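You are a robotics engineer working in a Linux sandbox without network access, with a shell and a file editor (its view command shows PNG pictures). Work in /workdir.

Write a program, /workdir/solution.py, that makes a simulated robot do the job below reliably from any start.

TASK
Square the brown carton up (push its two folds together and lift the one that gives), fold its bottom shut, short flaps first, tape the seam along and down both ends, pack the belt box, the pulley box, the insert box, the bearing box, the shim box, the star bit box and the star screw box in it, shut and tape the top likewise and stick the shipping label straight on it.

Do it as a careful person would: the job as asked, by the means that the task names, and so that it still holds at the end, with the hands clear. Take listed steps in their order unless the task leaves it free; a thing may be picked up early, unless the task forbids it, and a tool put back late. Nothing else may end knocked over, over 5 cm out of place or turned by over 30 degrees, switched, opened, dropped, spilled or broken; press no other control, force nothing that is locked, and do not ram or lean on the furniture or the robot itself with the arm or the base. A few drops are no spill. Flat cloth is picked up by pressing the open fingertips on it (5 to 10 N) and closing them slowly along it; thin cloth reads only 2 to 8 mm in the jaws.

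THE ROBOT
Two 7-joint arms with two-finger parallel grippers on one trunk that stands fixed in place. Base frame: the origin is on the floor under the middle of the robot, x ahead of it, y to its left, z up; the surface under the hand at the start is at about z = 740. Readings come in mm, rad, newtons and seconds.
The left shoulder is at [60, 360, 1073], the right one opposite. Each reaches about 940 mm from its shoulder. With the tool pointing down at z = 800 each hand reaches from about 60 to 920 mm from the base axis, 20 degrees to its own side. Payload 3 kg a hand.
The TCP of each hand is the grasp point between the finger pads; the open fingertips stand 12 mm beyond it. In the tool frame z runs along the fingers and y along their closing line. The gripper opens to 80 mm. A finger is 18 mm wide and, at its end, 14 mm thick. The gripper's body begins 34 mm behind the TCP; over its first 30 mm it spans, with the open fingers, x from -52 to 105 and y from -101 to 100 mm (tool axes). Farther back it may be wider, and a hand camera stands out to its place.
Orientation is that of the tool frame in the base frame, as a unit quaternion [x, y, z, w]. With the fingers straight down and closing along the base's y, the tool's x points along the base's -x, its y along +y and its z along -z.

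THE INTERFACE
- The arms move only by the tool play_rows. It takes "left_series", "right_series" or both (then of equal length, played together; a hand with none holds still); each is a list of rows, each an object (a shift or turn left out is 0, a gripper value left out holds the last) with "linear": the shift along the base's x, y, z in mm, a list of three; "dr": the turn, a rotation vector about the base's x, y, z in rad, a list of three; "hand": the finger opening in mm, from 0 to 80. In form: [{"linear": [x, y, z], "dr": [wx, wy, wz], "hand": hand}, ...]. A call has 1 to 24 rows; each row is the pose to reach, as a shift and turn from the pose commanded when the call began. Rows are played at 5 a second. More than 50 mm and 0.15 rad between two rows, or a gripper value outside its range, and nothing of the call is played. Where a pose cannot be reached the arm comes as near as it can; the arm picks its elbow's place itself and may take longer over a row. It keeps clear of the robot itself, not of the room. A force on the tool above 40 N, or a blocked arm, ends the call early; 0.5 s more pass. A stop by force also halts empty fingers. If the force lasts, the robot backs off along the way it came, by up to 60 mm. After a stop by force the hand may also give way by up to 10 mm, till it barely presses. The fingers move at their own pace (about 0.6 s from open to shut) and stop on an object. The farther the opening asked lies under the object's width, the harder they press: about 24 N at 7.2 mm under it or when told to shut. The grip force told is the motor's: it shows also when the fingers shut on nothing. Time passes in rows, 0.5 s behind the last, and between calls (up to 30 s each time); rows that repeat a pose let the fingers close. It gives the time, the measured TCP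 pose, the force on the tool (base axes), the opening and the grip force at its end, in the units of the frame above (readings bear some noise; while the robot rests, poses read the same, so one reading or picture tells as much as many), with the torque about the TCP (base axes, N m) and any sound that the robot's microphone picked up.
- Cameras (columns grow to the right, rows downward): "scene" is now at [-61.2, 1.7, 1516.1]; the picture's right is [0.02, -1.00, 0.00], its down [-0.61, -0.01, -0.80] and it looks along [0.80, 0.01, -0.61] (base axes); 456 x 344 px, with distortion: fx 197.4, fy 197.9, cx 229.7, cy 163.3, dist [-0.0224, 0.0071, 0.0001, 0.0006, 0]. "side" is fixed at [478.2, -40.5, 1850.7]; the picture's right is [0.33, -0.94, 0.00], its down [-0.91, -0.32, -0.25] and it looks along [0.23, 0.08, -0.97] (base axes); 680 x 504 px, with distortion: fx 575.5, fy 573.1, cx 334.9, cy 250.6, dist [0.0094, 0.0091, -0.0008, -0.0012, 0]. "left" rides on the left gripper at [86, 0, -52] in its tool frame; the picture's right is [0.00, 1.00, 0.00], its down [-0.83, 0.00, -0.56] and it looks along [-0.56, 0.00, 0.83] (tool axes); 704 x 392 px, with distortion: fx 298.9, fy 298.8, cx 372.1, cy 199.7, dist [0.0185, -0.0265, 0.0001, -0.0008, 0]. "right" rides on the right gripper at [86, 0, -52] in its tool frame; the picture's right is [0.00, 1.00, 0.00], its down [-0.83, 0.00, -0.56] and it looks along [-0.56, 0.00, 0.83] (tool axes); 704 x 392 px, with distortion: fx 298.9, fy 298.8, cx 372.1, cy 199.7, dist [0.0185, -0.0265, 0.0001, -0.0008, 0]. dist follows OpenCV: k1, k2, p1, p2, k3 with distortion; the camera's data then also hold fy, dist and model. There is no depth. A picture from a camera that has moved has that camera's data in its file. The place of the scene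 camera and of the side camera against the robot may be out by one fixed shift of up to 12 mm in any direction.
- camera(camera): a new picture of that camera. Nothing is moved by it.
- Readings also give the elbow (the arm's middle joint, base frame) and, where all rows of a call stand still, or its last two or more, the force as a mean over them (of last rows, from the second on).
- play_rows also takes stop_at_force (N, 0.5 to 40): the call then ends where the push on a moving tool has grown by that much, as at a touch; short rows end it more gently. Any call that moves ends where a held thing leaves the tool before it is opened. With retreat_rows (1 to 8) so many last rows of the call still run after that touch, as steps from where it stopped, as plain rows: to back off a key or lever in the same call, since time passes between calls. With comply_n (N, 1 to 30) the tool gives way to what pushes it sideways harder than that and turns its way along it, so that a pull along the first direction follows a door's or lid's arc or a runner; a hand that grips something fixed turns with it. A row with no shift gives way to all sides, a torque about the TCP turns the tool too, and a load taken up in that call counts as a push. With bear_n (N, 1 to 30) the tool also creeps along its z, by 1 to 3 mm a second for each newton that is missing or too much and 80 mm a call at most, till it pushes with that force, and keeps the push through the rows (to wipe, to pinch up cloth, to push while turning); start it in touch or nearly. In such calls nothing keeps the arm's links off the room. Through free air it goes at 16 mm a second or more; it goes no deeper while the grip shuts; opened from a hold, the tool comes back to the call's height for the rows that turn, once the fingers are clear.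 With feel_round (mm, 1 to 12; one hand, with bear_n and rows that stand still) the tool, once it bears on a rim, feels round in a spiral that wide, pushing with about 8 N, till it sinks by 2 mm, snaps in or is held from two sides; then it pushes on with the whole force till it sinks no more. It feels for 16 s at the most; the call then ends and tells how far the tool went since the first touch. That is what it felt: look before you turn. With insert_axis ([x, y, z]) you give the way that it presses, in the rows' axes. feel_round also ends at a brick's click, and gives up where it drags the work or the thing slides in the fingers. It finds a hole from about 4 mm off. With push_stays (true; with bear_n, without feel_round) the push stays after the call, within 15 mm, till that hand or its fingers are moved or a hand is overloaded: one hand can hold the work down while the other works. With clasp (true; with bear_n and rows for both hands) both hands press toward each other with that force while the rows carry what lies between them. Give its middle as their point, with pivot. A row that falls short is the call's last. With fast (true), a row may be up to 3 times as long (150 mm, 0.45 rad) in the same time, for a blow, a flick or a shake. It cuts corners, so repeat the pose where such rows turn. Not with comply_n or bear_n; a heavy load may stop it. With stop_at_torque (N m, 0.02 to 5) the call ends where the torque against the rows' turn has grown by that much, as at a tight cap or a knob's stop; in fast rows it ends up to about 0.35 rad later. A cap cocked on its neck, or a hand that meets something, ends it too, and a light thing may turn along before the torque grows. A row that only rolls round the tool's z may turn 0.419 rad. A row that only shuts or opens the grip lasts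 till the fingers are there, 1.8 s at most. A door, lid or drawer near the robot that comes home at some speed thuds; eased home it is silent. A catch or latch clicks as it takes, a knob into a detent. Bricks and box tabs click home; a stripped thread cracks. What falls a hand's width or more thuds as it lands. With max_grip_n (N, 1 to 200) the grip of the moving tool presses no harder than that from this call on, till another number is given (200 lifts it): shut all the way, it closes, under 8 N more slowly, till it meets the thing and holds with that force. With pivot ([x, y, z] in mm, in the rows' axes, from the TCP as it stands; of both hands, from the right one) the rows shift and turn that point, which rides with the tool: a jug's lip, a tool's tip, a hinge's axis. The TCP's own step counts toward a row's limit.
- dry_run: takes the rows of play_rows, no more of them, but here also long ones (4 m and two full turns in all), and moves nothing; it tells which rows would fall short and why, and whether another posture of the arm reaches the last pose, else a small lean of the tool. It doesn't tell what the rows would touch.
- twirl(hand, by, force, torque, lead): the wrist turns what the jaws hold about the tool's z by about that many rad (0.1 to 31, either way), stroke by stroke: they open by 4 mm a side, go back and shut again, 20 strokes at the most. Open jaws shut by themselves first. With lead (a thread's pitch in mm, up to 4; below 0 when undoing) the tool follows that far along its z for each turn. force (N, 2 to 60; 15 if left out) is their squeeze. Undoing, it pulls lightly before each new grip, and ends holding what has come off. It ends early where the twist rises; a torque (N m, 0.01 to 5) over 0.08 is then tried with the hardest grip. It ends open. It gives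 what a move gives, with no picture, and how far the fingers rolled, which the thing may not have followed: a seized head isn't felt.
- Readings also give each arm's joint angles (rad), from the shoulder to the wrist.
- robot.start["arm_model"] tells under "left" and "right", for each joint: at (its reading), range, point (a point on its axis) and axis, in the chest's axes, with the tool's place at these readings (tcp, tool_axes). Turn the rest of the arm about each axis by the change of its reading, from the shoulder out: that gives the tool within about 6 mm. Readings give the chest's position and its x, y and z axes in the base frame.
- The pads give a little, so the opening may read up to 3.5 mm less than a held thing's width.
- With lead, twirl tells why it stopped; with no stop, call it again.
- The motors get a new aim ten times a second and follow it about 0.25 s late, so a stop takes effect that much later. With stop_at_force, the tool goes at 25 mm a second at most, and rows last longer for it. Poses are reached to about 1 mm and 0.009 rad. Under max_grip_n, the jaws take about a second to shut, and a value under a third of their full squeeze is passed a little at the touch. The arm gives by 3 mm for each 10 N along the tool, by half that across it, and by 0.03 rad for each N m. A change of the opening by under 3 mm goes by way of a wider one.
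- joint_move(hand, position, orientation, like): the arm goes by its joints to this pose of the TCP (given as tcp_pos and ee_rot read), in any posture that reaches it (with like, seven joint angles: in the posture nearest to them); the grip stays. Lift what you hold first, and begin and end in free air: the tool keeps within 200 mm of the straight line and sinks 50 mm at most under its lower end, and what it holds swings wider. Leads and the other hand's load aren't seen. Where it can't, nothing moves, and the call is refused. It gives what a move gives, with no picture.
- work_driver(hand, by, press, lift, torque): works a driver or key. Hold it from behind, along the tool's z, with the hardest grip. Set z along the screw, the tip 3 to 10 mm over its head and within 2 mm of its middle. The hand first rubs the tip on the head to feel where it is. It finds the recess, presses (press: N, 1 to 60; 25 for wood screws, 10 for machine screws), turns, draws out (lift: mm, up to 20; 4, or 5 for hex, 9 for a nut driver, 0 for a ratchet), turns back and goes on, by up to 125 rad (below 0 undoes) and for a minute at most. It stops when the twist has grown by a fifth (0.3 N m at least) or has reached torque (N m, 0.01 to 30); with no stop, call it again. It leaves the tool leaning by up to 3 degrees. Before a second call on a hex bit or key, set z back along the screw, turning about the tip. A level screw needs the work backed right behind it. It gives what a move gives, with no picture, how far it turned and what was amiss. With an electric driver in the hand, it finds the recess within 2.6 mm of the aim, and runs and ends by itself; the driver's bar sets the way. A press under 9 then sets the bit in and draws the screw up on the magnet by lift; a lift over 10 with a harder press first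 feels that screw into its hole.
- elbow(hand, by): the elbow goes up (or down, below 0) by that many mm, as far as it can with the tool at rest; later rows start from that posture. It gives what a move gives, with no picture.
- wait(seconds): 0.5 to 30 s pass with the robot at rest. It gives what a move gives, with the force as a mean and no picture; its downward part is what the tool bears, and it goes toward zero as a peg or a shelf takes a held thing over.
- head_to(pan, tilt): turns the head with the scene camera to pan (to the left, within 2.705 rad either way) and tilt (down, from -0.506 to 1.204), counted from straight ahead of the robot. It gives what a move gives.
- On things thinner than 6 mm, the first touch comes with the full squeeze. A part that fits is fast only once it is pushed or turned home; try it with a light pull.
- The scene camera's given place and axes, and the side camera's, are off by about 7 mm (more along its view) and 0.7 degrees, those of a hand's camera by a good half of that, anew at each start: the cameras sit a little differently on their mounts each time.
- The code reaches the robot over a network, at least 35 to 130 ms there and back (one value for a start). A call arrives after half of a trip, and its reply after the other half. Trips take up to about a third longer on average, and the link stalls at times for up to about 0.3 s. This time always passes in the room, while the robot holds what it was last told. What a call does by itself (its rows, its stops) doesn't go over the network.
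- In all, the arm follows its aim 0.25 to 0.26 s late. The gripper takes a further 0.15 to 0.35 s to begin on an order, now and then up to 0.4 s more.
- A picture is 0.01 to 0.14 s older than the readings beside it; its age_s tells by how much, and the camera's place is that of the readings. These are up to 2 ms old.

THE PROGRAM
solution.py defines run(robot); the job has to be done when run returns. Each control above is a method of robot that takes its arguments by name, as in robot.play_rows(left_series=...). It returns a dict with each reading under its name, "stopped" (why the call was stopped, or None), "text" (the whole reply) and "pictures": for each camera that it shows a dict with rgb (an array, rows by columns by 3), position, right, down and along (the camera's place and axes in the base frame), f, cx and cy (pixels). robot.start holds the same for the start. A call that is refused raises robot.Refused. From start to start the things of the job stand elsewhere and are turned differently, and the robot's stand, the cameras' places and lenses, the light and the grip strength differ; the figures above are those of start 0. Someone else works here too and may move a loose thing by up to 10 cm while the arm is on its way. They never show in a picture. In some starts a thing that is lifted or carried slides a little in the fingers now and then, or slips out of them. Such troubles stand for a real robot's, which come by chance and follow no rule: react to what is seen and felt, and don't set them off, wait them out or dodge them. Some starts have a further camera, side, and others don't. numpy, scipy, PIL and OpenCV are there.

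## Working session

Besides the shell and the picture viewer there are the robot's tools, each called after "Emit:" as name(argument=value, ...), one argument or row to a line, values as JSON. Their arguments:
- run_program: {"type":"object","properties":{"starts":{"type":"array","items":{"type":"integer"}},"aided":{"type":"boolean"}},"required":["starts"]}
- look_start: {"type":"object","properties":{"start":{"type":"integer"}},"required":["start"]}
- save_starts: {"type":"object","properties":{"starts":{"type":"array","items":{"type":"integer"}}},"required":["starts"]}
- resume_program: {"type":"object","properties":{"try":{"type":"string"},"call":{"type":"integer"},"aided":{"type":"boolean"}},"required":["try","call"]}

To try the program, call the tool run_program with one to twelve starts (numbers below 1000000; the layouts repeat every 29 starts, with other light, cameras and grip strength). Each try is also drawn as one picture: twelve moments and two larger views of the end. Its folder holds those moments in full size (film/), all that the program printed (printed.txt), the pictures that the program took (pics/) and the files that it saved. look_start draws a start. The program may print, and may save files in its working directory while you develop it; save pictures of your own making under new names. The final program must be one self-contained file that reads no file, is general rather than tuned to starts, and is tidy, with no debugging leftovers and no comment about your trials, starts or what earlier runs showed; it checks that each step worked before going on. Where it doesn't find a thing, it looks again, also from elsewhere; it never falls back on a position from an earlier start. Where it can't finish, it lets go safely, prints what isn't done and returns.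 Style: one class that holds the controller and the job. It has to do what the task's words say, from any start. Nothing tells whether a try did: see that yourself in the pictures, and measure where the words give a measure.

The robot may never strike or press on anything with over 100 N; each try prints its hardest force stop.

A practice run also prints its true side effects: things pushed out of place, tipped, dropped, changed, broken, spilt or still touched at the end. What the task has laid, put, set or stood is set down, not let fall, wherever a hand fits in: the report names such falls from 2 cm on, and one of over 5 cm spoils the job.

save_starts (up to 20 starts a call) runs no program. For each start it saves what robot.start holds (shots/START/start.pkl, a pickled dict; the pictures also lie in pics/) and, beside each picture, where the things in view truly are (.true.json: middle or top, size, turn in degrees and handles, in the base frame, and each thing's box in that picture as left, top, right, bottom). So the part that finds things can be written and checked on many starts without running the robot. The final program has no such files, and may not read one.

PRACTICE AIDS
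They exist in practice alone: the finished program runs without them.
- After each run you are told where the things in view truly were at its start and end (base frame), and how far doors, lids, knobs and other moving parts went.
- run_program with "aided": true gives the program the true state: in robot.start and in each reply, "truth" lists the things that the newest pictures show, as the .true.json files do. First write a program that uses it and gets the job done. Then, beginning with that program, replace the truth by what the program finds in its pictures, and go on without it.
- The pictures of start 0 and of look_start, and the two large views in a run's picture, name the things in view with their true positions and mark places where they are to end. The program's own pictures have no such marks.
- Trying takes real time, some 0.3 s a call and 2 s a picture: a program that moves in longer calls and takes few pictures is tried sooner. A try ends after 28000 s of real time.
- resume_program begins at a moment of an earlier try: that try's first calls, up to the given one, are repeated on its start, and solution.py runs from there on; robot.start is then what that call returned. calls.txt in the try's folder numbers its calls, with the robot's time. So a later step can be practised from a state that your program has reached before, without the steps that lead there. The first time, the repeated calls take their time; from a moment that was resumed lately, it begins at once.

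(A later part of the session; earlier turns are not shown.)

Emit:
run_program(
  starts=[1,2,3,4],
  aided=true,
)

```text
start 1: the program ran to its end; ended at 1031 s after 575 calls; force stops 1, the hardest at 40 N; side effects: none; picture: runs/077_start1/film.png
truly, at the start (base frame, mm): brown carton middle [668.0, 97.0, 742.0], turned -91.0 degrees; belt box middle [726.0, 313.0, 754.0], turned -77.0 degrees; brown carton inside top [623.0, 98.0, 823.0], turned -91.0 degrees; pulley box middle [816.0, 326.0, 755.0], turned -87.0 degrees; insert box middle [619.0, 280.0, 751.0], turned -105.0 degrees; bearing box middle [601.0, 445.0, 754.0], turned -100.0 degrees; shim box middle [912.0, 330.0, 750.0], turned -75.0 degrees; star bit box middle [831.0, 425.0, 750.0], turned -91.0 degrees; star screw box middle [720.0, 464.0, 751.0], turned -80.0 degrees; shipping label middle [852.0, -417.0, 815.0], turned -106.0 degrees; brown carton back bottom flap middle [575.0, -62.0, 751.0], turned to 0.0 degrees (shut 90.0, open 0.0); brown carton back wall middle [666.0, -63.0, 751.0], turned to 178.0 degrees (shut 90.0, open 0.0); brown carton back top flap middle [758.0, -63.0, 751.0], turned to 0.0 degrees (shut 90.0, open 0.0); red tape gun middle [744.0, -241.0, 769.0], turned 2.0 degrees; brown carton front bottom flap middle [576.0, 98.0, 742.0], turned to 0.0 degrees (shut 90.0, open 0.0); brown carton left bottom flap middle [581.0, 128.0, 748.0], turned to 0.0 degrees (shut 90.0, open 0.0)
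truly, at the end (base frame, mm): brown carton middle [656.0, -93.0, 793.0], turned 163.0 degrees; shipping label middle [716.0, -65.0, 845.0], turned -107.0 degrees; brown carton front top flap middle [668.0, -54.0, 843.0], turned to 90.2 degrees (shut 90.0, open 0.0); red tape gun middle [745.0, -238.0, 769.0], turned 2.0 degrees; brown carton back top flap middle [691.0, 24.0, 843.0], turned to 90.0 degrees (shut 90.0, open 0.0); brown carton left top flap middle [748.0, -36.0, 839.0], turned to 89.9 degrees (shut 90.0, open 0.0); brown carton back wall middle [703.0, 63.0, 792.0], turned to 90.4 degrees (shut 90.0, open 0.0); brown carton right top flap middle [612.0, 6.0, 839.0], turned to 89.9 degrees (shut 90.0, open 0.0); label feeder middle [877.0, -424.0, 777.0], turned -106.0 degrees
truly, parts that move: brown carton back bottom flap turns from 90 (shut) to 0 (open) degrees: 0 at the start, -43.1 to 90.3 on the way, 89.9 at the end; brown carton back wall turns from 90 (shut) to 0 (open) degrees: 178 at the start, 90.2 to 178 on the way, 90.4 at the end; brown carton back top flap turns from 90 (shut) to 0 (open) degrees: 0 at the start, -89.5 to 90.3 on the way, 90 at the end; brown carton front bottom flap turns from 90 (shut) to 0 (open) degrees: 0 at the start, -43.4 to 90.3 on the way, 89.9 at the end; brown carton left bottom flap turns from 90 (shut) to 0 (open) degrees: 0 at the start, -7.7 to 95.4 on the way, 89.7 at the end; brown carton left wall turns from 90 (shut) to 0 (open) degrees: 2 at the start, 2 to 135 on the way, 89.6 at the end; brown carton left top flap turns from 90 (shut) to 0 (open) degrees: 0 at the start, -35.6 to 94.2 on the way, 89.9 at the end; brown carton front top flap turns from 90 (shut) to 0 (open) degrees: 0 at the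 start, -88.3 to 90.3 on the way, 90.2 at the end
0@0 1@63 2@85 3@114 4@133 5@221 6@247 7@277 8@294 9@310 10@327 11@343 12@363 13@379 14@396 15@414 16@435 17@518   #539 stick_label:1060 ['stopped in row 5 (right hand): the force on the tool passed its limit at 40 N (the readings are from after the stop); the commanded pose is now the measured one']
FAIL the label RuntimeError('stopped in row 5 (right hand): the force on the tool passed its limit at 40 N (the readings are from after the stop); the commanded pose is now the measured one') [('stick_label', 1060), ('go', 253), ('move', 229)] #539
again 17@542 FAIL the label RuntimeError('the shipping label was not found') [('stick_label', 1034)] #551
again 17@553 FAIL the label RuntimeError('the shipping label was not found') [('stick_label', 1034)] #562
again 17@564 FAIL the label RuntimeError('the shipping label was not found') [('stick_label', 1034)] #573
  #574 let_go:1077 ['left hand out of reach, approached as far as the arm can: row 4 (row 4: the arm is stretched; short by 10.0 mm and 0.0 rad)']
Stopped: the shipping label was not found. Not done: the label.
100@575

start 2: the program ran to its end; ended at 33 s after 23 calls; force stops 0; side effects: none; picture: runs/077_start2/film.png
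truly, at the start (base frame, mm): brown carton middle [670.0, 127.0, 742.0], turned -70.0 degrees; belt box middle [698.0, 315.0, 754.0], turned -72.0 degrees; brown carton inside top [628.0, 112.0, 823.0], turned -70.0 degrees; pulley box middle [810.0, 304.0, 755.0], turned -91.0 degrees; insert box middle [621.0, 295.0, 751.0], turned -93.0 degrees; bearing box middle [638.0, 415.0, 754.0], turned -118.0 degrees; shim box middle [900.0, 284.0, 750.0], turned -105.0 degrees; star bit box middle [835.0, 425.0, 750.0], turned -76.0 degrees; star screw box middle [724.0, 465.0, 751.0], turned -68.0 degrees; shipping label middle [885.0, -400.0, 815.0], turned -92.0 degrees; brown carton back bottom flap middle [639.0, -55.0, 751.0], turned to 0.0 degrees (shut 90.0, open 0.0); brown carton front bottom flap middle [584.0, 96.0, 742.0], turned to 0.0 degrees (shut 90.0, open 0.0); brown carton left bottom flap middle [577.0, 125.0, 748.0], turned to 0.0 degrees (shut 90.0, open 0.0); brown carton back wall middle [725.0, -23.0, 751.0], turned to 178.0 degrees (shut 90.0, open 0.0); brown carton left wall middle [660.0, 155.0, 748.0], turned to 2.0 degrees (shut 90.0, open 0.0); brown carton left top flap middle [742.0, 185.0, 748.0], turned to 0.0 degrees (shut 90.0, open 0.0)
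truly, at the end (base frame, mm): belt box middle [698.0, 315.0, 754.0], turned -72.0 degrees; brown carton inside top [628.0, 112.0, 823.0], turned -70.0 degrees; pulley box middle [810.0, 304.0, 755.0], turned -91.0 degrees; insert box middle [621.0, 295.0, 751.0], turned -93.0 degrees; bearing box middle [638.0, 415.0, 754.0], turned -118.0 degrees; shim box middle [900.0, 284.0, 750.0], turned -105.0 degrees; star bit box middle [835.0, 425.0, 750.0], turned -76.0 degrees; star screw box middle [724.0, 465.0, 751.0], turned -68.0 degrees; shipping label middle [885.0, -400.0, 815.0], turned -92.0 degrees; red tape gun middle [744.0, -241.0, 769.0], turned 2.0 degrees; brown carton back top flap middle [810.0, 8.0, 751.0], turned to 0.0 degrees (shut 90.0, open 0.0); brown carton left top flap middle [742.0, 185.0, 748.0], turned to 0.0 degrees (shut 90.0, open 0.0); brown carton back wall middle [725.0, -23.0, 751.0], turned to 178.0 degrees (shut 90.0, open 0.0); brown carton front top flap middle [756.0, 158.0, 742.0], turned to 0.0 degrees (shut 90.0, open 0.0); brown carton left wall middle [660.0, 155.0, 748.0], turned to 2.0 degrees (shut 90.0, open 0.0); brown carton back bottom flap middle [639.0, -55.0, 751.0], turned to 0.0 degrees (shut 90.0, open 0.0)
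truly, parts that move: brown carton back bottom flap turns from 90 (shut) to 0 (open) degrees: 0 at the start, 0 to 0 on the way, 0 at the end; brown carton front bottom flap turns from 90 (shut) to 0 (open) degrees: 0 at the start, 0 to 0 on the way, 0 at the end; brown carton left bottom flap turns from 90 (shut) to 0 (open) degrees: 0 at the start, 0 to 0 on the way, 0 at the end; brown carton back wall turns from 90 (shut) to 0 (open) degrees: 178 at the start, 178 to 178 on the way, 178 at the end; brown carton left wall turns from 90 (shut) to 0 (open) degrees: 2 at the start, 2 to 2 on the way, 2 at the end; brown carton left top flap turns from 90 (shut) to 0 (open) degrees: 0 at the start, 0 to 0 on the way, 0 at the end; brown carton front top flap turns from 90 (shut) to 0 (open) degrees: 0 at the start, 0 to 0 on the way, 0 at the end; brown carton right bottom flap turns from 90 (shut) to 0 (open) degrees: -0 at the start, -0 to -0 on the way, -0 at the end
0@0   #21 calibrate:534 ['right hand out of reach, approached as far as the arm can: row 10 (row 10: the arm is stretched; short by 7.0 mm and 0.035 rad)']
FAIL opening the flat carton RuntimeError('the left hand did not reach its pose') [('open_carton', 598), ('calibrate', 534), ('both', 262), ('move', 229)] #21
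  #23 let_go:1078 ['right hand out of reach, approached as far as the arm can: row 1 (row 1: the arm is stretched; short by 25.0 mm and 0.0 rad)']
Stopped: the left hand did not reach its pose. Not done: opening the flat carton, squaring the carton up, the bottom's short flaps, the bottom's long flaps, the bottom's tape, turning the carton over, opening the top, packing the belt box, packing the pulley box, packing the insert box, packing the bearing box, packing the shim box, packing the star bit box, packing the star screw box, the top's short flaps, the top's long flaps, the top's tape, the label.
100@23

start 3: the program ran to its end; ended at 326 s after 203 calls; force stops 0; side effects: none; picture: runs/077_start3/film.png
truly, at the start (base frame, mm): brown carton middle [653.0, 141.0, 742.0], turned -78.0 degrees; belt box middle [735.0, 332.0, 754.0], turned -92.0 degrees; brown carton inside top [610.0, 132.0, 823.0], turned -78.0 degrees; pulley box middle [810.0, 327.0, 755.0], turned -100.0 degrees; insert box middle [637.0, 314.0, 751.0], turned -99.0 degrees; bearing box middle [648.0, 459.0, 754.0], turned -97.0 degrees; shim box middle [885.0, 427.0, 750.0], turned -105.0 degrees; star bit box middle [804.0, 414.0, 750.0], turned -122.0 degrees; star screw box middle [737.0, 419.0, 751.0], turned -96.0 degrees; shipping label middle [757.0, -399.0, 815.0], turned -118.0 degrees; brown carton back bottom flap middle [596.0, -34.0, 751.0], turned to 0.0 degrees (shut 90.0, open 0.0); brown carton back wall middle [686.0, -15.0, 751.0], turned to 178.0 degrees (shut 90.0, open 0.0); brown carton front bottom flap middle [564.0, 123.0, 742.0], turned to 0.0 degrees (shut 90.0, open 0.0); brown carton back top flap middle [775.0, 3.0, 751.0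], turned to 0.0 degrees (shut 90.0, open 0.0); brown carton left bottom flap middle [561.0, 153.0, 748.0], turned to 0.0 degrees (shut 90.0, open 0.0); brown carton left wall middle [647.0, 171.0, 748.0], turned to 2.0 degrees (shut 90.0, open 0.0)
truly, at the end (base frame, mm): brown carton middle [620.0, -85.0, 871.0], turned -26.0 degrees; belt box middle [735.0, 332.0, 754.0], turned -92.0 degrees; brown carton inside top [656.0, -11.0, 916.0], turned -26.0 degrees; pulley box middle [810.0, 327.0, 755.0], turned -100.0 degrees; insert box middle [637.0, 314.0, 751.0], turned -99.0 degrees; bearing box middle [648.0, 459.0, 754.0], turned -97.0 degrees; shim box middle [885.0, 427.0, 750.0], turned -105.0 degrees; star bit box middle [804.0, 414.0, 750.0], turned -122.0 degrees; star screw box middle [737.0, 419.0, 751.0], turned -96.0 degrees; shipping label middle [757.0, -399.0, 815.0], turned -118.0 degrees; brown carton back bottom flap middle [680.0, 34.0, 948.0], turned to 50.6 degrees (shut 90.0, open 0.0); brown carton front bottom flap middle [634.0, -57.0, 948.0], turned to 49.8 degrees (shut 90.0, open 0.0); brown carton right bottom flap middle [721.0, -42.0, 920.0], turned to 87.7 degrees (shut 90.0, open 0.0); brown carton right wall middle [758.0, -60.0, 871.0], turned to 89.3 degrees (shut 90.0, open 0.0); brown carton left bottom flap middle [593.0, 19.0, 920.0], turned to 87.6 degrees (shut 90.0, open 0.0); brown carton back wall middle [693.0, 62.0, 871.0], turned to 90.7 degrees (shut 90.0, open 0.0)
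truly, parts that move: brown carton back bottom flap turns from 90 (shut) to 0 (open) degrees: 0 at the start, -44.5 to 88.3 on the way, 50.6 at the end; brown carton back wall turns from 90 (shut) to 0 (open) degrees: 178 at the start, 90.1 to 178 on the way, 90.7 at the end; brown carton front bottom flap turns from 90 (shut) to 0 (open) degrees: 0 at the start, -43.7 to 87 on the way, 49.8 at the end; brown carton back top flap turns from 90 (shut) to 0 (open) degrees: 0 at the start, 0 to 0 on the way, 0 at the end; brown carton left bottom flap turns from 90 (shut) to 0 (open) degrees: 0 at the start, -7.1 to 95.2 on the way, 87.6 at the end; brown carton left wall turns from 90 (shut) to 0 (open) degrees: 2 at the start, 2 to 135 on the way, 89.3 at the end; brown carton left top flap turns from 90 (shut) to 0 (open) degrees: 0 at the start, 0 to 0 on the way, 0 at the end; brown carton front top flap turns from 90 (shut) to 0 (open) degrees: 0 at the start, -0.5 to 0 on the way, -0.5 at the end
0@0   #21 calibrate:534 ['right hand out of reach, approached as far as the arm can: row 12 (row 12: the arm is stretched; short by 6.0 mm and 0.035 rad)']
1@63 2@85 3@114 4@133 FAIL the bottom's tape RuntimeError("the fingers did not pass round the gun's handle") [('seal', 921), ('take_gun', 796)] #144
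again 4@146 FAIL the bottom's tape RuntimeError("the fingers did not pass round the gun's handle") [('seal', 921), ('take_gun', 796)] #163
again 4@165 FAIL the bottom's tape RuntimeError("the fingers did not pass round the gun's handle") [('seal', 921), ('take_gun', 796)] #182
again 4@184 FAIL the bottom's tape RuntimeError("the fingers did not pass round the gun's handle") [('seal', 921), ('take_gun', 796)] #201
Stopped: the fingers did not pass round the gun's handle. Not done: the bottom's tape, turning the carton over, opening the top, packing the belt box, packing the pulley box, packing the insert box, packing the bearing box, packing the shim box, packing the star bit box, packing the star screw box, the top's short flaps, the top's long flaps, the top's tape, the label.
100@203

start 4: the program ran to its end; ended at 300 s after 157 calls; force stops 0; side effects: pk carton back bottom is still touched; pk carton front bottom is still touched; picture: runs/077_start4/film.png
truly, at the start (base frame, mm): brown carton middle [711.0, 90.0, 742.0], turned -84.0 degrees; belt box middle [681.0, 300.0, 754.0], turned -77.0 degrees; brown carton inside top [667.0, 86.0, 823.0], turned -84.0 degrees; pulley box middle [803.0, 265.0, 755.0], turned -97.0 degrees; insert box middle [587.0, 284.0, 751.0], turned -77.0 degrees; bearing box middle [647.0, 447.0, 754.0], turned -102.0 degrees; shim box middle [878.0, 337.0, 750.0], turned -116.0 degrees; star bit box middle [851.0, 443.0, 750.0], turned -126.0 degrees; star screw box middle [714.0, 464.0, 751.0], turned -103.0 degrees; shipping label middle [724.0, -432.0, 815.0], turned -100.0 degrees; brown carton back bottom flap middle [636.0, -78.0, 751.0], turned to 0.0 degrees (shut 90.0, open 0.0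); brown carton back wall middle [727.0, -69.0, 751.0], turned to 178.0 degrees (shut 90.0, open 0.0); red tape gun middle [744.0, -241.0, 769.0], turned 2.0 degrees; brown carton front bottom flap middle [620.0, 81.0, 742.0], turned to 0.0 degrees (shut 90.0, open 0.0); brown carton back top flap middle [818.0, -60.0, 751.0], turned to 0.0 degrees (shut 90.0, open 0.0); brown carton left bottom flap middle [621.0, 111.0, 748.0], turned to 0.0 degrees (shut 90.0, open 0.0)
truly, at the end (base frame, mm): brown carton middle [617.0, -88.0, 871.0], turned -23.0 degrees; belt box middle [681.0, 300.0, 754.0], turned -77.0 degrees; brown carton inside top [650.0, -13.0, 916.0], turned -23.0 degrees; pulley box middle [803.0, 265.0, 755.0], turned -97.0 degrees; insert box middle [587.0, 284.0, 751.0], turned -77.0 degrees; bearing box middle [647.0, 447.0, 754.0], turned -102.0 degrees; shim box middle [878.0, 337.0, 750.0], turned -116.0 degrees; star bit box middle [851.0, 443.0, 750.0], turned -126.0 degrees; star screw box middle [714.0, 464.0, 751.0], turned -103.0 degrees; shipping label middle [724.0, -432.0, 815.0], turned -100.0 degrees; brown carton front bottom flap middle [633.0, -51.0, 925.0], turned to 85.6 degrees (shut 90.0, open 0.0); brown carton left bottom flap middle [586.0, 12.0, 918.0], turned to 89.6 degrees (shut 90.0, open 0.0); brown carton back bottom flap middle [672.0, 22.0, 925.0], turned to 86.0 degrees (shut 90.0, open 0.0); brown carton right bottom flap middle [718.0, -41.0, 918.0], turned to 89.6 degrees (shut 90.0, open 0.0); brown carton left wall middle [550.0, 30.0, 871.0], turned to 87.7 degrees (shut 90.0, open 0.0); brown carton back wall middle [688.0, 59.0, 871.0], turned to 92.3 degrees (shut 90.0, open 0.0)
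truly, parts that move: brown carton back bottom flap turns from 90 (shut) to 0 (open) degrees: 0 at the start, -42.9 to 90.3 on the way, 86 at the end; brown carton back wall turns from 90 (shut) to 0 (open) degrees: 178 at the start, 90.4 to 178 on the way, 92.3 at the end; brown carton front bottom flap turns from 90 (shut) to 0 (open) degrees: 0 at the start, -42.8 to 90.3 on the way, 85.6 at the end; brown carton back top flap turns from 90 (shut) to 0 (open) degrees: 0 at the start, 0 to 0 on the way, 0 at the end; brown carton left bottom flap turns from 90 (shut) to 0 (open) degrees: 0 at the start, -6.6 to 95.8 on the way, 89.6 at the end; brown carton left wall turns from 90 (shut) to 0 (open) degrees: 2 at the start, 2 to 135 on the way, 87.7 at the end; brown carton left top flap turns from 90 (shut) to 0 (open) degrees: 0 at the start, 0 to 0 on the way, 0 at the end; brown carton right wall turns from 90 (shut) to 0 (open) degrees: 2 at the start, 2 to 135 on the way, 87.8 at the end
0@0   #21 calibrate:534 ['right hand out of reach, approached as far as the arm can: row 12 (row 12: the arm is stretched; short by 18.0 mm and 0.087 rad)']
1@63 2@85 3@114 4@133   #156 start_tape:864 ['heard: thud', 'stopped in row 9 (right hand): the held thing left the tool; the commanded pose is now the measured one']
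FAIL the bottom's tape RuntimeError('stopped in row 9 (right hand): the held thing left the tool; the commanded pose is now the measured one') [('seal', 922), ('tape_seam', 885), ('start_tape', 864), ('go', 253), ('move', 229)] #156
  #157 put_back:290 ['stopped in row 1 (right hand): the held thing left the tool; the commanded pose is now the measured one']
Stopped: stopped in row 9 (right hand): the held thing left the tool; the commanded pose is now the measured one. Not done: the bottom's tape, turning the carton over, opening the top, packing the belt box, packing the pulley box, packing the insert box, packing the bearing box, packing the shim box, packing the star bit box, packing the star screw box, the top's short flaps, the top's long flaps, the top's tape, the label.
100@157
```

```bash
cd /workdir && ls -l --time-style=full-iso runs/077_start*/{state00.pkl,log.txt} | cut -c30-; echo; grep -h "err \|seat" runs/077_start1/log.txt | cut -c1-170; echo; grep -h "lying" runs/077_start[234]/log.txt | grep err| cut -c1-170; sed -n '/== 17/,/again/p' runs/077_start1/log.txt | cut -c1-170
```

```text
7 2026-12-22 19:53:28.086922049 +0000 runs/077_start1/log.txt
1 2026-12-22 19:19:29.794384110 +0000 runs/077_start1/state00.pkl
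7 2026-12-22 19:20:31.220652935 +0000 runs/077_start2/log.txt
1 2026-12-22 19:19:38.343431374 +0000 runs/077_start2/state00.pkl
8 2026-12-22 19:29:06.168736084 +0000 runs/077_start3/log.txt
1 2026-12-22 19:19:37.540562350 +0000 runs/077_start3/state00.pkl
2 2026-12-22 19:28:25.592381042 +0000 runs/077_start4/log.txt
1 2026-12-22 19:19:36.873210703 +0000 runs/077_start4/state00.pkl

  lying v6 [665.6  95.8 -90.7   2.4] err [-2.4 -1.4  0.3  0.4] m0.66 [-2.1  5.1  6.4  0.2 -0.   0.2  7.1  2.   5.8  0.9 -0.5 -0.1]
  lying v8 [668.   97.4 -90.4   2.2] err [0.  0.4 0.6 0.2] m0.65 [ 2.   0.4  5.4 -0.3 -0.3 -0.3  2.5 -4.8  3.9  0.2 -0.3 -0.1]
  lying v10 [667.7  97.2 -90.6   2.7] err [-0.3  0.2  0.4  0.7] m0.68 
  lying v12 [610.   87.  -91.    2.8] err [-0.  -0.   0.   0.8] m0.74 
  lying v14 [609.9  88.9 -91.1  19.2] err [ 0.9  0.9 -0.1  0.2] m0.74 
  stand v16 [655.8 -14.1 -23.1] [0.3 1.3 3.7 3.6] err [2.8 0.9 0.9] true [-1.5 -0.9  0.  -0.1] m0.80
  stand v18 [655.5 -13.9 -23.3] [0.5 1.3 3.9 3.4] err [2.5 1.1 0.7] true [-1.5 -0.9  0.  -0.1] m0.82
  stand v20 [656.6 -12.7 -22.8] [ -0.1   0.3 -19.7 -20.3] err [2.6 0.3 0.2] true [ -1.4  -0.9 -19.8 -19.9] m0.70
  stand v22 [656.1 -11.9 -22.8] [ 88.3 122.6 -20.2 -20. ] err [0.1 1.1 0.2] true [ 56.3  56.7 -19.9 -20. ] m0.72
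  stand v24 [655.1 -15.5 -22.5] [112.  112.   59.1  61. ] err [1.1 0.5 0.5] true [87.6 87.5 49.1 51.6] m0.80
  red tape gun v25 [ 655.2 -261.2    1.9] err [-1.8  0.1 -0.1] m0.95
  red tape gun v26 [ 653.9 -260.2    2. ] err [-3.1  1.1  0. ] m0.73
  seat droop -0.5 twist 0.0 [-38.6  17.5  -2.6]
  seat droop 0.8 twist 0.1 [-38.7  17.5  -3.3]
  seat droop 0.6 twist -0.1 [-38.3  17.4  -3.5]
  stand v31 [655.6 -14.8 -21.7] [ 86.1  89.5  91.  115.7] err [0.6 0.2 0.3] true [89.8 89.8 90.1 90.1] m0.84
  stand v33 [656.  -14.4 -21.4] [118.1  87.6 112.4 111.3] err [1.  0.6 0.6] true [89.8 89.8 90.1 90.1] m0.82
  stand v35 [663.2  -8.9 -17.9] [1.7 1.8 3.9 3.5] err [0.2 1.1 0.1] true [-0.1  0.   1.3  0.5] m0.86
  stand v37 [663.3  -8.9 -17.7] [1.8 2.  4.4 3.9] err [0.3 1.1 0.3] true [-0.1  0.   1.3  0.5] m0.85
  stand v39 [674.2 -12.2 -17.7] [-56.  -16.    4.    4.1] err [0.2 0.8 0.3] true [-59.6 -18.    1.2   0.5] m0.76
  stand v41 [676.4 -10.4 -17.4] [-56.2 -15.  -54.  -53.5] err [ 0.4 -0.4 -0.4] true [-59.5 -18.  -52.3 -51.5] m0.63
  belt box v42 [726.5 316.  103. ] err [0.5 3.  0. ] m0.81
  belt box v43 [728.5 316.5 103. ] err [2.5 3.5 0. ] m0.88
  pulley box v44 [816.7 327.  183.1] err [0.7 1.  0.1] m1.00
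  pulley box v45 [818.4 324.    3.2] err [ 2.4 -2.   0.2] m0.71
  insert box v46 [620.3 281.2  74.9] err [ 1.3  1.2 -0.1] m0.98
  insert box v47 [622.2 280.5  75.5] err [3.2 0.5 0.5] m0.78
  bearing box v48 [602.5 445.6 170.5] err [1.5 0.6 0.5] m0.97
  bearing box v49 [604.3 446.9 169.9] err [ 3.3  1.9 -0.1] m0.72
  shim box v50 [911.1 331.1 104.9] err [-0.9  1.1 -0.1] m1.00
  shim box v51 None err None m0.60
  shim box v52 [913.1 329.2 105.2] err [ 1.1 -0.8  0.2] m0.62
  star bit box v53 [831.7 425.1  89.1] err [0.7 0.1 0.1] m1.00
  star bit box v54 [834.1 426.1  89. ] err [3.1 1.1 0. ] m0.84
  star screw box v55 [721.6 464.4 100.2] err [1.6 0.4 0.2] m1.00
  star screw box v56 [723.  465.9 100.2] err [3.  1.9 0.2] m0.78
  stand v58 [676.4 -10.1 -17.3] [-56.4 -15.  -53.8 -53. ] err [ 0.4 -0.1 -0.3] true [-59.4 -18.  -52.2 -51.4] m0.67
  stand v60 [675.6  -8.4 -17.8] [ 55.   53.8 -50.9 -53.1] err [ 0.6  1.6 -0.8] true [ 54.7  55.5 -52.2 -51.3] m0.65
  stand v62 [674.7 -11.5 -17.6] [112.  112.  101.1  59.6] err [-0.3  1.5  0.4] true [87.2 87.3 48.3 48.9] m0.85
  red tape gun v63 [ 655.8 -260.3    1.9] err [-1.2  0.  -0.1] m0.95
  red tape gun v64 [ 654.  -259.5    2. ] err [-3.   0.8 -0. ] m0.74
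  seat droop -1.3 twist 0.1 [-40.4  17.7   2.6]
  seat droop 0.3 twist 0.0 [-39.9  17.8   1.7]
  seat droop 0.2 twist -0.1 [-39.6  16.8   2.1]
  stand v69 [674.9 -12.2 -17.3] [ 87.9  87.3 112.2 104.2] err [-0.1  0.8 -0.3] true [89.8 89.8 90.1 90.1] m0.88
  shipping label v70 [ 851.7 -416.2  163.9] err [-0.3  0.8 -0.1] m0.96
  shipping label v71 None err None m0.60
  shipping label v72 None err None m0.60
  shipping label v73 None err None m0.60
  shipping label v74 None err None m0.60
  shipping label v75 None err None m0.60
  shipping label v76 None err None m0.60
  shipping label v77 None err None m0.60
  shipping label v78 None err None m0.60
  shipping label v79 None err None m0.60

  lying v6 [669.5 126.6 -69.9   2. ] err [-0.8 -0.8  0.1 -0. ] m0.75 [-1.7  1.7  3.7  0.3  0.1  0.2 -1.2 -1.2 -5.9  0.2  0.2  0. ]
  lying v6 [651.9 140.  -78.    2.1] err [-2.2 -1.4  0.   0.1] m0.71 [-3.6 -0.6  4.  -0.2  0.6  0.1  1.9  6.3  8.7  0.1  0.4  0.3]
  lying v8 [651.9 140.  -78.    2.1] err [-1.1 -1.  -0.   0.1] m0.72 [ 0.9 -5.5  5.3 -0.8 -0.  -0.1 -2.5  1.2 10.2 -0.5  1.   0.7]
  lying v10 [652.  139.8 -78.1   1.7] err [-1.  -1.2 -0.1 -0.3] m0.69 
  lying v12 [609.4  86.3 -89.6   2.4] err [-1.6 -0.7  0.4  0.4] m0.73 
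  lying v14 [609.9  87.7 -89.6  19.1] err [-1.1 -1.3  0.4  0.2] m0.73 
  lying v6 [710.9  88.7 -84.5   2. ] err [-0.9 -2.  -0.5  0. ] m0.77 [ 1.6 -0.4 -4.  -0.2  0.1 -0.4  4.7  0.9  5.7  0.2  0.3 -0.2]
  lying v8 [711.1  89.6 -84.4   2.1] err [ 0.1 -0.4 -0.4  0.1] m0.76 [ 6.5 -2.1 -5.  -0.4 -0.4 -0.7  3.  -0.9  5.5 -0.1  0.5 -0.2]
  lying v10 [711.6  90.  -84.4   2.5] err [ 0.6  0.  -0.4  0.5] m0.69 
  lying v12 [610.9  85.8 -88.2   3. ] err [-0.1  0.8 -0.2  1. ] m0.76 
  lying v14 [610.2  87.3 -88.1  19.7] err [ 0.2  0.3 -0.1  0.8] m0.77 
== 17 the label
519 seek:432 t947 [ 721.1  137.1 1069.3] F[ 0.2  0.8 -0.5] g80.1 | [ 758.8 -349.3 1029.6] F[-0.2 -0.1  0.2] g53.8 Tz-0.02 
520 look:307 t948 [ 721.   136.9 1069.3] F[-0.1  0.   0.1] g80.1 | [ 758.8 -349.4 1029.5] F[ 0.  -0.1 -0.4] g53.8 Tz-0.00 
  shipping label v70 [ 851.7 -416.2  163.9] err [-0.3  0.8 -0.1] m0.96
522 stick_label:1038 t952 [ 720.9  137.  1069.5] F[-0.7  0.1  1. ] g80.1 | [ 767.2 -391.8  837.2] F[-1.   0.3  0.8] g53.8 Tz0.03 
523 stick_label:1040 t953 [ 721.2  136.7 1069.3] F[0.4 0.1 0.4] g80.1 | [ 806.7 -404.1  836. ] F[ 0.1 -0.1 -0.9] g53.8 Tz-0.00 
524 stick_label:1041 t955 [ 721.4  136.7 1069.2] F[ 0.1  0.1 -0.1] g80.1 | [ 807.  -404.2  835.3] F[-1.  0. -0.] g0.2 Tz-0.02 
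525 stick_label:1042 t958 [ 721.1  136.8 1069.3] F[ 0.5  0.3 -0.5] g80.1 | [ 759.6 -390.2  919.8] F[0.2 0.4 0.4] g0.2 Tz0.05 
526 stick_label:1049 t962 [ 721.1  136.5 1069.4] F[ 0.2 -0.4  0.3] g80.1 | [637.1 -41.9 969.7] F[ 0.3 -0.3 -0.5] g0.2 Tz0.03 
527 stick_label:1051 t965 [726.3  52.9 885. ] F[-0.3 -0.3 -0.7] g59.9 | [636.8 -41.5 969.8] F[-0.5 -0.4 -0.1] g0.2 Tz0.01 
528 stick_label:1052 t966 [724.8  51.4 860.3] F[0.1 0.1 0.1] g59.9 | [636.9 -41.5 969.7] F[-0.4  0.3  0.1] g0.2 Tz0.01 
529 press:276 t968 [725.   51.6 859.6] F[ 0.2  0.1 -0.1] g59.9 | [636.9 -41.4 969.8] F[-0.1 -0.  -0.1] g0.2 Tz0.01 
530 press:280 t968 [725.5  51.6 859.4] F[-1.8  0.2  7.2] g59.9 | [636.7 -41.4 969.9] F[ 0.2  0.3 -0.3] g0.2 Tz0.01 
531 press:276 t969 [725.5  51.6 859.3] F[-2.4  0.3  8.5] g59.9 | [636.7 -41.4 969.9] F[ 0.  -0.1  0.2] g0.2 Tz-0.03 
532 press:280 t970 [725.4  51.5 859. ] F[-3.8 -0.4 12.1] g59.9 | [636.6 -41.4 970. ] F[-0.7 -0.7  0.5] g0.2 Tz-0.02 
533 press:276 t971 [725.4  51.5 859. ] F[-3.2  0.5 12.6] g59.9 | [636.6 -41.4 970. ] F[-0.2  0.1  0.1] g0.2 Tz0.02 
534 stick_label:1054 t977 [725.7  51.5 859. ] F[-2.1 -0.3 11.4] g59.9 | [625.  -37.4 888.9] F[-0.2 -2.5  0.1] g0.2 Tz0.03 
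535 stick_label:1054 t979 [725.8  51.5 859.1] F[-3.2  0.7 12.4] g59.9 | [626.8 -37.3 879.1] F[-0.8  0.5 -0.7] g0.2 Tz0.03 
536 stick_label:1055 t980 [725.7  51.4 859.1] F[-2.6 -0.  12.5] g59.9 | [626.9 -37.3 878.6] F[ 0.1  0.4 -0.1] g16.1 Tz-0.04 
537 stick_label:1056 t983 [725.7  51.4 859.1] F[-2.3 -0.5 11.7] g59.9 | [592.4 -26.8 924.3] F[ 0.8 -0.2  0.1] g16.1 Tz0.01 
538 stick_label:1057 t985 [ 754.9  145.9 1013.2] F[ 0.2 -0.8  0.2] g59.9 | [592.5 -26.5 924.1] F[-0.3 -0.8 -0.1] g16.1 Tz-0.00 
539 stick_label:1060 t987 [ 755.3  146.4 1013.2] F[-0.4  0.3  0.2] g59.9 | [700.6 -61.  877.9] F[-1.8 -0.5  0.2] g0.5 Tz-0.03 ['stopped in row 5 (right hand): the force o
540 let_go:1076 t988 [ 755.3  146.1 1013.1] F[ 0.1 -0.   0.1] g59.9 | [700.6 -61.  878. ] F[-0.1 -0.1 -0.1] g16.4 Tz0.01 
541 let_go:1077 t991 [ 759.7  161.2 1046.4] F[-0.4  0.6  0.3] g59.9 | [700.3 -61.5 918. ] F[0.2 0.  0.2] g16.4 Tz0.01 
542 let_go:1078 t992 [ 759.2  161.6 1099.4] F[-0.8 -0.7 -0.3] g59.9 | [ 700.9  -59.3 1100.1] F[0.8 0.1 0.7] g16.4 Tz0.01 
== again
== 17 the label
543 seek:432 t994 [ 759.1  161.5 1099.7] F[ 0.2 -0.5  0. ] g59.9 | [ 757.8 -347.4 1030.5] F[-0.1  1.4  0.3] g54.1 Tz0.04 
544 look:307 t996 [ 759.   161.6 1099.7] F[-0.  -0.1 -0.2] g59.9 | [ 758.  -347.6 1030.5] F[-0.  0.  0.] g54.1 Tz0.00 
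  shipping label v71 None err None m0.60
546 seek:432 t998 [ 759.3  161.4 1099.4] F[ 0.5 -0.1 -0.3] g59.9 | [ 680.6 -399.6 1030.8] F[-1.  -0.5  0.3] g54.1 Tz-0.02 
547 look:307 t1000 [ 759.1  161.1 1099.7] F[ 0.2  0.1 -0.2] g59.9 | [ 680.6 -400.  1030.5] F[-0.1 -0.  -0.1] g54.1 Tz0.00 
  shipping label v72 None err None m0.60
549 seek:432 t1001 [ 758.9  161.8 1099.8] F[-0.3 -1.   0. ] g59.9 | [ 638.  -298.5 1099.1] F[-0.9  0.2 -1. ] g54.1 Tz-0.03 
550 look:307 t1002 [ 759.   161.7 1099.7] F[ 0.1  0.1 -0. ] g59.9 | [ 638.3 -298.8 1098.9] F[ 0.2 -0.   0.1] g54.1 Tz-0.02 
  shipping label v73 None err None m0.60
552 let_go:1077 t1004 [ 764.3  175.7 1132.8] F[0.4 0.8 0.2] g59.9 | [ 645.4 -300.  1138.1] F[-0.2  0.2 -0.4] g54.1 Tz-0.00 
553 let_go:1078 t1004 [ 764.4  176.1 1132.4] F[-0.2  0.1 -0. ] g59.9 | [ 645.3 -299.6 1138.3] F[ 0.3 -0.2  0.1] g54.1 Tz0.03 
== again
== 17 the label
554 seek:432 t1007 [ 764.4  176.3 1132.9] F[-0.1 -0.3  0.9] g59.9 | [ 760.2 -350.7 1030.5] F[-0.2 -0.6  0.9] g54.1 Tz0.04 
555 look:307 t1008 [ 764.5  176.2 1132.8] F[-0.1 -0.1 -0.1] g59.9 | [ 760.3 -350.9 1030.8] F[-0.2 -0.1  0. ] g54.1 Tz0.02 
  shipping label v74 None err None m0.60
557 seek:432 t1012 [ 764.6  176.2 1132.7] F[ 0.1  0.2 -1.4] g59.9 | [ 680.1 -400.6 1029.6] F[-0.8  0.9 -0.4] g54.1 Tz-0.01 
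558 look:307 t1012 [ 764.5  176.4 1132.8] F[-0.   0.2 -0.3] g59.9 | [ 680.1 -400.5 1030. ] F[-0.1 -0.1  0.2] g54.1 Tz0.01 
  shipping label v75 None err None m0.60
560 seek:432 t1014 [ 764.7  176.1 1132.6] F[0.4 0.3 0. ] g59.9 | [ 640.8 -299.7 1100.4] F[ 0.3 -0.6  0.1] g54.1 Tz-0.03 
561 look:307 t1015 [ 764.5  176.4 1132.8] F[-0.1 -0.3  0.2] g59.9 | [ 640.7 -299.4 1100.5] F[ 0.3 -0.1  0.2] g54.1 Tz0.01 
  shipping label v76 None err None m0.60
563 let_go:1077 t1016 [ 768.9  190.3 1164.8] F[ 0.1 -0.7 -0.7] g59.9 | [ 647.  -299.3 1139. ] F[-0.3 -0.1 -0.5] g54.1 Tz0.02 
564 let_go:1078 t1017 [ 768.7  190.7 1165.3] F[0.1 0.3 0. ] g59.9 | [ 646.8 -299.2 1138.9] F[ 0.  0. -0.] g54.1 Tz-0.03 
== again
== 17 the label
565 seek:432 t1020 [ 768.7  190.6 1165.3] F[ 0.1 -0.4  1.1] g59.9 | [ 760.2 -349.6 1031.2] F[-0.1  0.   0. ] g54.1 Tz0.01 
566 look:307 t1021 [ 768.8  190.5 1165.2] F[0.2 0.1 0. ] g59.9 | [ 760.2 -349.7 1031.4] F[-0.2 -0.2  0. ] g54.1 Tz0.00 
  shipping label v77 None err None m0.60
568 seek:432 t1024 [ 768.8  189.7 1165.3] F[-0.3 -0.6  0.2] g59.9 | [ 680.  -400.6 1030.6] F[ 0.1 -0.4  1. ] g54.1 Tz-0.00 
569 look:307 t1025 [ 768.7  190.7 1165.4] F[0.2 0.1 0.2] g59.9 | [ 680.  -400.3 1030.5] F[ 0.1 -0.  -0.2] g54.1 Tz-0.02 
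  shipping label v78 None err None m0.60
571 seek:432 t1027 [ 768.5  190.6 1165.4] F[ 0.1 -0.3  0.1] g59.9 | [ 640.1 -301.2 1100.1] F[ 0.3  0.7 -0.5] g54.1 Tz-0.01 
572 look:307 t1028 [ 768.7  190.6 1165.3] F[0.2 0.3 0. ] g59.9 | [ 640.3 -301.4 1099.8] F[-0.   0.2 -0. ] g54.1 Tz0.03 
  shipping label v79 None err None m0.60
574 let_go:1077 t1030 [ 771.3  202.1 1189.1] F[0.4 1.2 0. ] g59.9 | [ 646.7 -299.4 1138.9] F[ 0.3  1.1 -0.5] g54.1 Tz-0.01 ['left hand out of reach, approached as far as 
575 let_go:1078 t1030 [ 771.3  201.9 1189.3] F[ 0.1 -0.1 -0.2] g59.9 | [ 646.7 -299.7 1138.8] F[-0.1 -0.1  0.2] g54.1 Tz-0.00 
```

```bash
cd /workdir && for r in 3 4; do echo "--- $r"; sed -n '/== 4/,/again/p' runs/077_start$r/log.txt | sed 's/\[[^|]*| //' | cut -c1-170; done; tail -4 runs/077_start2/log.txt | cut -c1-300
```

```text
--- 3
== 4 the bottom's tape
134 take_gun:789 t250 [ 616.8 -279.  1098.7] F[-0.5  1.2  0. ] g79.6 Tz0.01 
135 seek:432 t252 [ 640.  -272.1 1002.3] F[0.1 0.1 0. ] g70.1 Tz-0.04 
136 look:307 t254 [ 639.9 -272.1 1002.3] F[-0.  -0.3  0.2] g70.1 Tz0.04 
  red tape gun v25 [ 654.4 -264.1    1.8] err [-2.6 -2.8 -0.2] m0.97
138 home_in:442 t255 [ 704.5 -262.6  899.9] F[-0.1  0.5  0. ] g80.0 Tz-0.00 
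139 seek:432 t256 [ 703.2 -264.1  829.9] F[-0.2 -0.2 -0.4] g80.0 Tz-0.02 
140 look:307 t257 [ 703.1 -264.2  830.2] F[0.1 0.1 0. ] g80.0 Tz0.01 
  red tape gun v26 [ 652.5 -265.4    1.4] err [-4.5 -4.1 -0.6] m0.73
142 take_gun:795 t258 [ 703.6 -264.9  810. ] F[-0.5  0.5  0.2] g70.0 Tz-0.03 
143 reach:257 t260 [ 703.5 -266.4  784.4] F[-0.5  0.8 -0.2] g70.0 Tz-0.04 ["stopped in row 1 (right hand): the force on the tool changed by as much as was asked; the comm
144 reach:258 t261 [ 704.1 -266.2  786.7] F[ 0.2  0.4 -0.4] g70.0 Tz-0.01 
145 let_go:1077 t264 [ 706.8 -264.8  824.7] F[ 0.4 -0.2  0.3] g70.0 Tz0.02 
146 let_go:1078 t266 [ 711.5 -264.7 1099.4] F[-0.5  0.4 -0.1] g70.0 Tz-0.04 
== again
== 4 the bottom's tape
147 watch:662 t268 [ 590.6 -150.7 1144.8] F[ 0.2  0.2 -0.4] g79.9 Tz0.01 
148 look:307 t269 [ 590.  -149.9 1145.3] F[ 0.3 -0.1  0.1] g79.9 Tz0.03 
150 look:307 t270 [ 590.1 -149.9 1145.3] F[-0.  -0.4  0. ] g79.9 Tz0.02 
  stand v28 [656.4 -13.1 -25.5] [112.  112.   60.6  59.8] err [ 0.4 -2.1  0.5] true [87.6 87.7 50.6 49.8] m0.75
153 take_gun:789 t272 [ 622.5 -278.9 1098.3] F[-1.   0.3  0.8] g79.9 Tz0.01 
154 seek:432 t274 [ 640.8 -269.5  997.5] F[-0.5  0.1 -0.2] g69.8 Tz-0.02 
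155 look:307 t275 [ 640.7 -269.2  997. ] F[ 0.2  0.  -0.1] g69.8 Tz-0.01 
  red tape gun v29 [ 654.6 -263.9    1.7] err [-2.4 -2.6 -0.3] m0.95
157 home_in:442 t276 [ 707.4 -260.9  894.7] F[-0.5 -0.2  0.7] g79.9 Tz0.00 
158 seek:432 t277 [ 704.8 -259.4  826.1] F[ 0.4 -1.1  1.1] g79.9 Tz0.04 
159 look:307 t278 [ 704.8 -259.7  826.2] F[ 0. -0.  0.] g79.9 Tz-0.00 
  red tape gun v30 [ 651.9 -265.2    1.2] err [-5.1 -3.9 -0.8] m0.69
161 take_gun:795 t279 [ 703.1 -262.   805.8] F[-0.4  0.7  1.1] g70.2 Tz-0.02 
162 reach:257 t281 [ 703.4 -262.2  783. ] F[-0.1 -0.4  0.1] g70.2 Tz0.02 ["stopped in row 1 (right hand): the force on the tool changed by as much as was asked; the comma
163 reach:258 t282 [ 704.4 -262.1  785.5] F[-0.4  0.2 -0.3] g70.2 Tz0.00 
164 let_go:1077 t283 [ 709.1 -262.6  824.8] F[-0.2  0.  -0.2] g70.2 Tz0.04 
165 let_go:1078 t286 [ 708.3 -264.3 1101.5] F[ 0.3 -0.6  0.8] g70.2 Tz0.01 
== again
== 4 the bottom's tape
166 watch:662 t288 [ 590.7 -153.5 1146.6] F[ 0.   0.2 -0.8] g79.9 Tz0.03 
167 look:307 t289 [ 590.6 -153.2 1147.8] F[ 0.1 -0.1  0.1] g79.9 Tz0.00 
169 look:307 t290 [ 590.6 -153.2 1147.8] F[-0.1 -0.1 -0.1] g79.9 Tz0.00 
  stand v32 [656.2 -12.9 -25.8] [112.  112.   60.2  59. ] err [ 0.2 -1.9  0.2] true [87.6 87.7 50.6 49.8] m0.76
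172 take_gun:789 t292 [ 623.  -283.5 1097.5] F[-1.   1.2  0.9] g79.9 Tz0.00 
173 seek:432 t294 [ 640.2 -269.9 1001. ] F[ 1.   0.4 -0.2] g70.1 Tz0.02 
174 look:307 t295 [ 640.2 -269.9 1001.1] F[-0.4 -0.2 -0.1] g70.1 Tz0.00 
  red tape gun v33 [ 654.5 -264.     1.7] err [-2.5 -2.7 -0.3] m0.96
176 home_in:442 t297 [ 704.3 -261.5  900.6] F[ 0.  -0.4  0.1] g80.1 Tz-0.01 
177 seek:432 t298 [ 702.9 -261.5  830.1] F[ 0.2 -0.1 -0.2] g80.1 Tz-0.02 
178 look:307 t299 [ 702.9 -261.9  829.9] F[ 0.1  0.1 -0.1] g80.1 Tz0.03 
  red tape gun v34 [ 651.9 -265.4    1.3] err [-5.1 -4.1 -0.7] m0.71
180 take_gun:795 t300 [ 702.4 -264.1  809.1] F[ 0.4  0.1 -0.1] g70.1 Tz-0.00 
181 reach:257 t302 [ 701.8 -263.2  784.4] F[-0.6  0.3  1. ] g70.1 Tz0.01 ["stopped in row 1 (right hand): the force on the tool changed by as much as was asked; the comma
182 reach:258 t303 [ 702.3 -263.9  786.3] F[0.6 0.9 0.2] g70.1 Tz0.03 
183 let_go:1077 t304 [ 707.4 -264.3  827. ] F[ 0.1  0.  -0.2] g70.1 Tz-0.03 
184 let_go:1078 t306 [ 703.8 -265.1 1098.4] F[ 0.1 -0.3  0.1] g70.1 Tz-0.01 
== again
== 4 the bottom's tape
185 watch:662 t308 [ 589.9 -154.  1146.3] F[-0.1 -0.3  0.4] g80.0 Tz0.02 
186 look:307 t310 [ 589.9 -153.7 1146.7] F[ 0.2 -0.1  0.1] g80.0 Tz-0.01 
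188 look:307 t311 [ 589.9 -153.7 1146.7] F[-0.2 -0.  -0.1] g80.0 Tz-0.01 
  stand v36 [656.3 -12.7 -25.7] [112.  112.   60.3  58.6] err [ 0.3 -1.7  0.3] true [87.6 87.7 50.6 49.8] m0.75
191 take_gun:789 t312 [ 624.  -280.7 1100.4] F[0.1 0.2 0.7] g80.0 Tz0.04 
192 seek:432 t314 [ 641.  -269.9 1002. ] F[ 0.6  0.8 -0.3] g70.1 Tz0.03 
193 look:307 t315 [ 640.8 -270.3 1001.7] F[ 0.1 -0.1  0.1] g70.1 Tz0.01 
  red tape gun v37 [ 654.5 -264.2    1.8] err [-2.5 -2.9 -0.2] m0.96
195 home_in:442 t317 [ 706.7 -262.5  896.2] F[0.4 0.4 0.4] g79.9 Tz-0.02 
196 seek:432 t318 [ 707.2 -260.2  828. ] F[-0.2 -0.3 -0.2] g79.9 Tz0.01 
197 look:307 t319 [ 707.  -261.2  827.1] F[-0.2 -0.1  0.1] g79.9 Tz0.03 
  red tape gun v38 [ 652.2 -265.4    1.3] err [-4.8 -4.1 -0.7] m0.70
199 take_gun:795 t320 [ 705.  -263.2  807.7] F[-0.4  0.3  0.3] g70.0 Tz0.01 
200 reach:257 t322 [ 706.4 -264.2  783.5] F[-0.3  0.   0.1] g70.0 Tz-0.00 ["stopped in row 1 (right hand): the force on the tool changed by as much as was asked; the comm
201 reach:258 t323 [ 706.5 -264.3  784.9] F[ 0.1 -0.2 -0.3] g70.0 Tz0.01 
202 let_go:1077 t324 [ 710.  -264.8  826. ] F[ 0.6  0.3 -0.3] g70.0 Tz0.06 
203 let_go:1078 t326 [ 709.4 -263.2 1101. ] F[-0.1 -0.2 -1.1] g70.0 Tz0.01 
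--- 4
== 4 the bottom's tape
134 take_gun:789 t265 [ 619.1 -280.9 1098.5] F[0.3 0.4 0.7] g79.9 Tz-0.00 
135 seek:432 t267 [ 641.5 -270.3  999.7] F[ 0.6 -0.2 -0.6] g70.2 Tz-0.02 
136 look:307 t268 [ 641.7 -270.3  999.9] F[-0.  -0.2 -0.1] g70.2 Tz0.01 
  red tape gun v25 [ 655.8 -263.3    2.1] err [-1.2 -2.   0.1] m0.97
138 home_in:442 t270 [ 709.  -262.3  897.6] F[0.8 0.6 0.2] g80.0 Tz-0.01 
139 seek:432 t271 [ 707.9 -260.6  827.2] F[ 0.1  0.5 -0.3] g80.0 Tz-0.04 
140 look:307 t272 [ 708.  -260.7  827.5] F[-0.  -0.  -0.2] g80.0 Tz-0.02 
  red tape gun v26 [ 655.1 -264.2    2.1] err [-1.9 -2.9  0.1] m0.93
142 take_gun:795 t274 [ 706.3 -261.8  808.1] F[-0.1  0.1  0.1] g69.6 Tz-0.02 
143 reach:257 t276 [ 705.5 -260.6  766.4] F[-0.3 -0.3  0.5] g69.6 Tz0.00 
144 take_gun:797 t278 [ 705.5 -260.6  766.7] F[-0.2 -0.1  0.3] g21.8 Tz0.02 
145 take_gun:802 t282 [ 699.9 -269.3 1139.4] F[ 0.8  0.1 -5.2] g21.8 Tz0.08 
146 look:307 t284 [ 699.8 -269.5 1139.8] F[-0.  -0.1 -4. ] g21.8 Tz0.12 
  seat droop -0.1 twist -0.1 [-38.9  17.2  -1.6]
149 tape_seam:881 t287 [ 699.7 -269.5 1140.2] F[ 0.4  0.7 -4. ] g21.8 Tz0.10 
150 tape_seam:882 t290 [ 699.7 -269.6 1140.2] F[-0.6  0.7 -4.1] g21.8 Tz0.09 
151 press:276 t291 [ 699.8 -269.6 1140.1] F[ 0.1 -0.3 -4. ] g21.8 Tz0.05 
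152 press:280 t292 [ 699.6 -269.5 1140.2] F[-0.4  0.  -4.3] g21.8 Tz0.10 
153 press:276 t293 [ 699.6 -269.5 1140.2] F[-0.  -0.1 -4.1] g21.8 Tz0.07 
154 press:280 t294 [ 699.6 -269.5 1140.3] F[ 0.7 -0.1 -3.6] g21.8 Tz0.12 
155 press:276 t296 [ 699.6 -269.5 1140.3] F[ 0.1 -0.  -4.1] g21.8 Tz0.07 
156 start_tape:864 t299 [ 779.7  -69.8 1071.6] F[ 1.   0.1 -0.6] g0.2 Tz-0.00 ['heard: thud', 'stopped in row 9 (right hand): the held thing left the tool; the commanded 
157 put_back:290 t300 [ 779.6  -69.8 1071.6] F[ 0.5 -0.8 -0.2] g0.2 Tz-0.00 ['stopped in row 1 (right hand): the held thing left the tool; the commanded pose is now the m
  lying v6 [669.5 126.6 -69.9   2. ] err [-0.8 -0.8  0.1 -0. ] m0.75 [-1.7  1.7  3.7  0.3  0.1  0.2 -1.2 -1.2 -5.9  0.2  0.2  0. ]
21 calibrate:534 t30 [729.9 259.4 873.9] F[-0.1 -1.   0.7] g79.9 | [ 826.4 -108.   877.5] F[ 0.8  0.1 -0.6] g80.2 Tz0.02 ['right hand out of reach, approached as far as the arm can: row 10 (row 10: the arm is stretched; short by 7.0 mm and 0.035 rad)']
22 let_go:1077 t32 [729.3 260.  915.8] F[ 1.   0.1 -0.6] g79.9 | [ 826.1 -110.8  918.7] F[-0.6 -0.2  0.1] g80.2 Tz-0.00 
23 let_go:1078 t32 [729.4 260.7 952.1] F[-0.4 -0.5 -0.3] g79.9 | [ 824.7 -110.4  931.4] F[-0.4  0.3  0.6] g80.2 Tz-0.01 ['right hand out of reach, approached as far as the arm can: row 1 (row 1: the arm is stretched; short by 25.0 mm and 0.0 rad)']
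```

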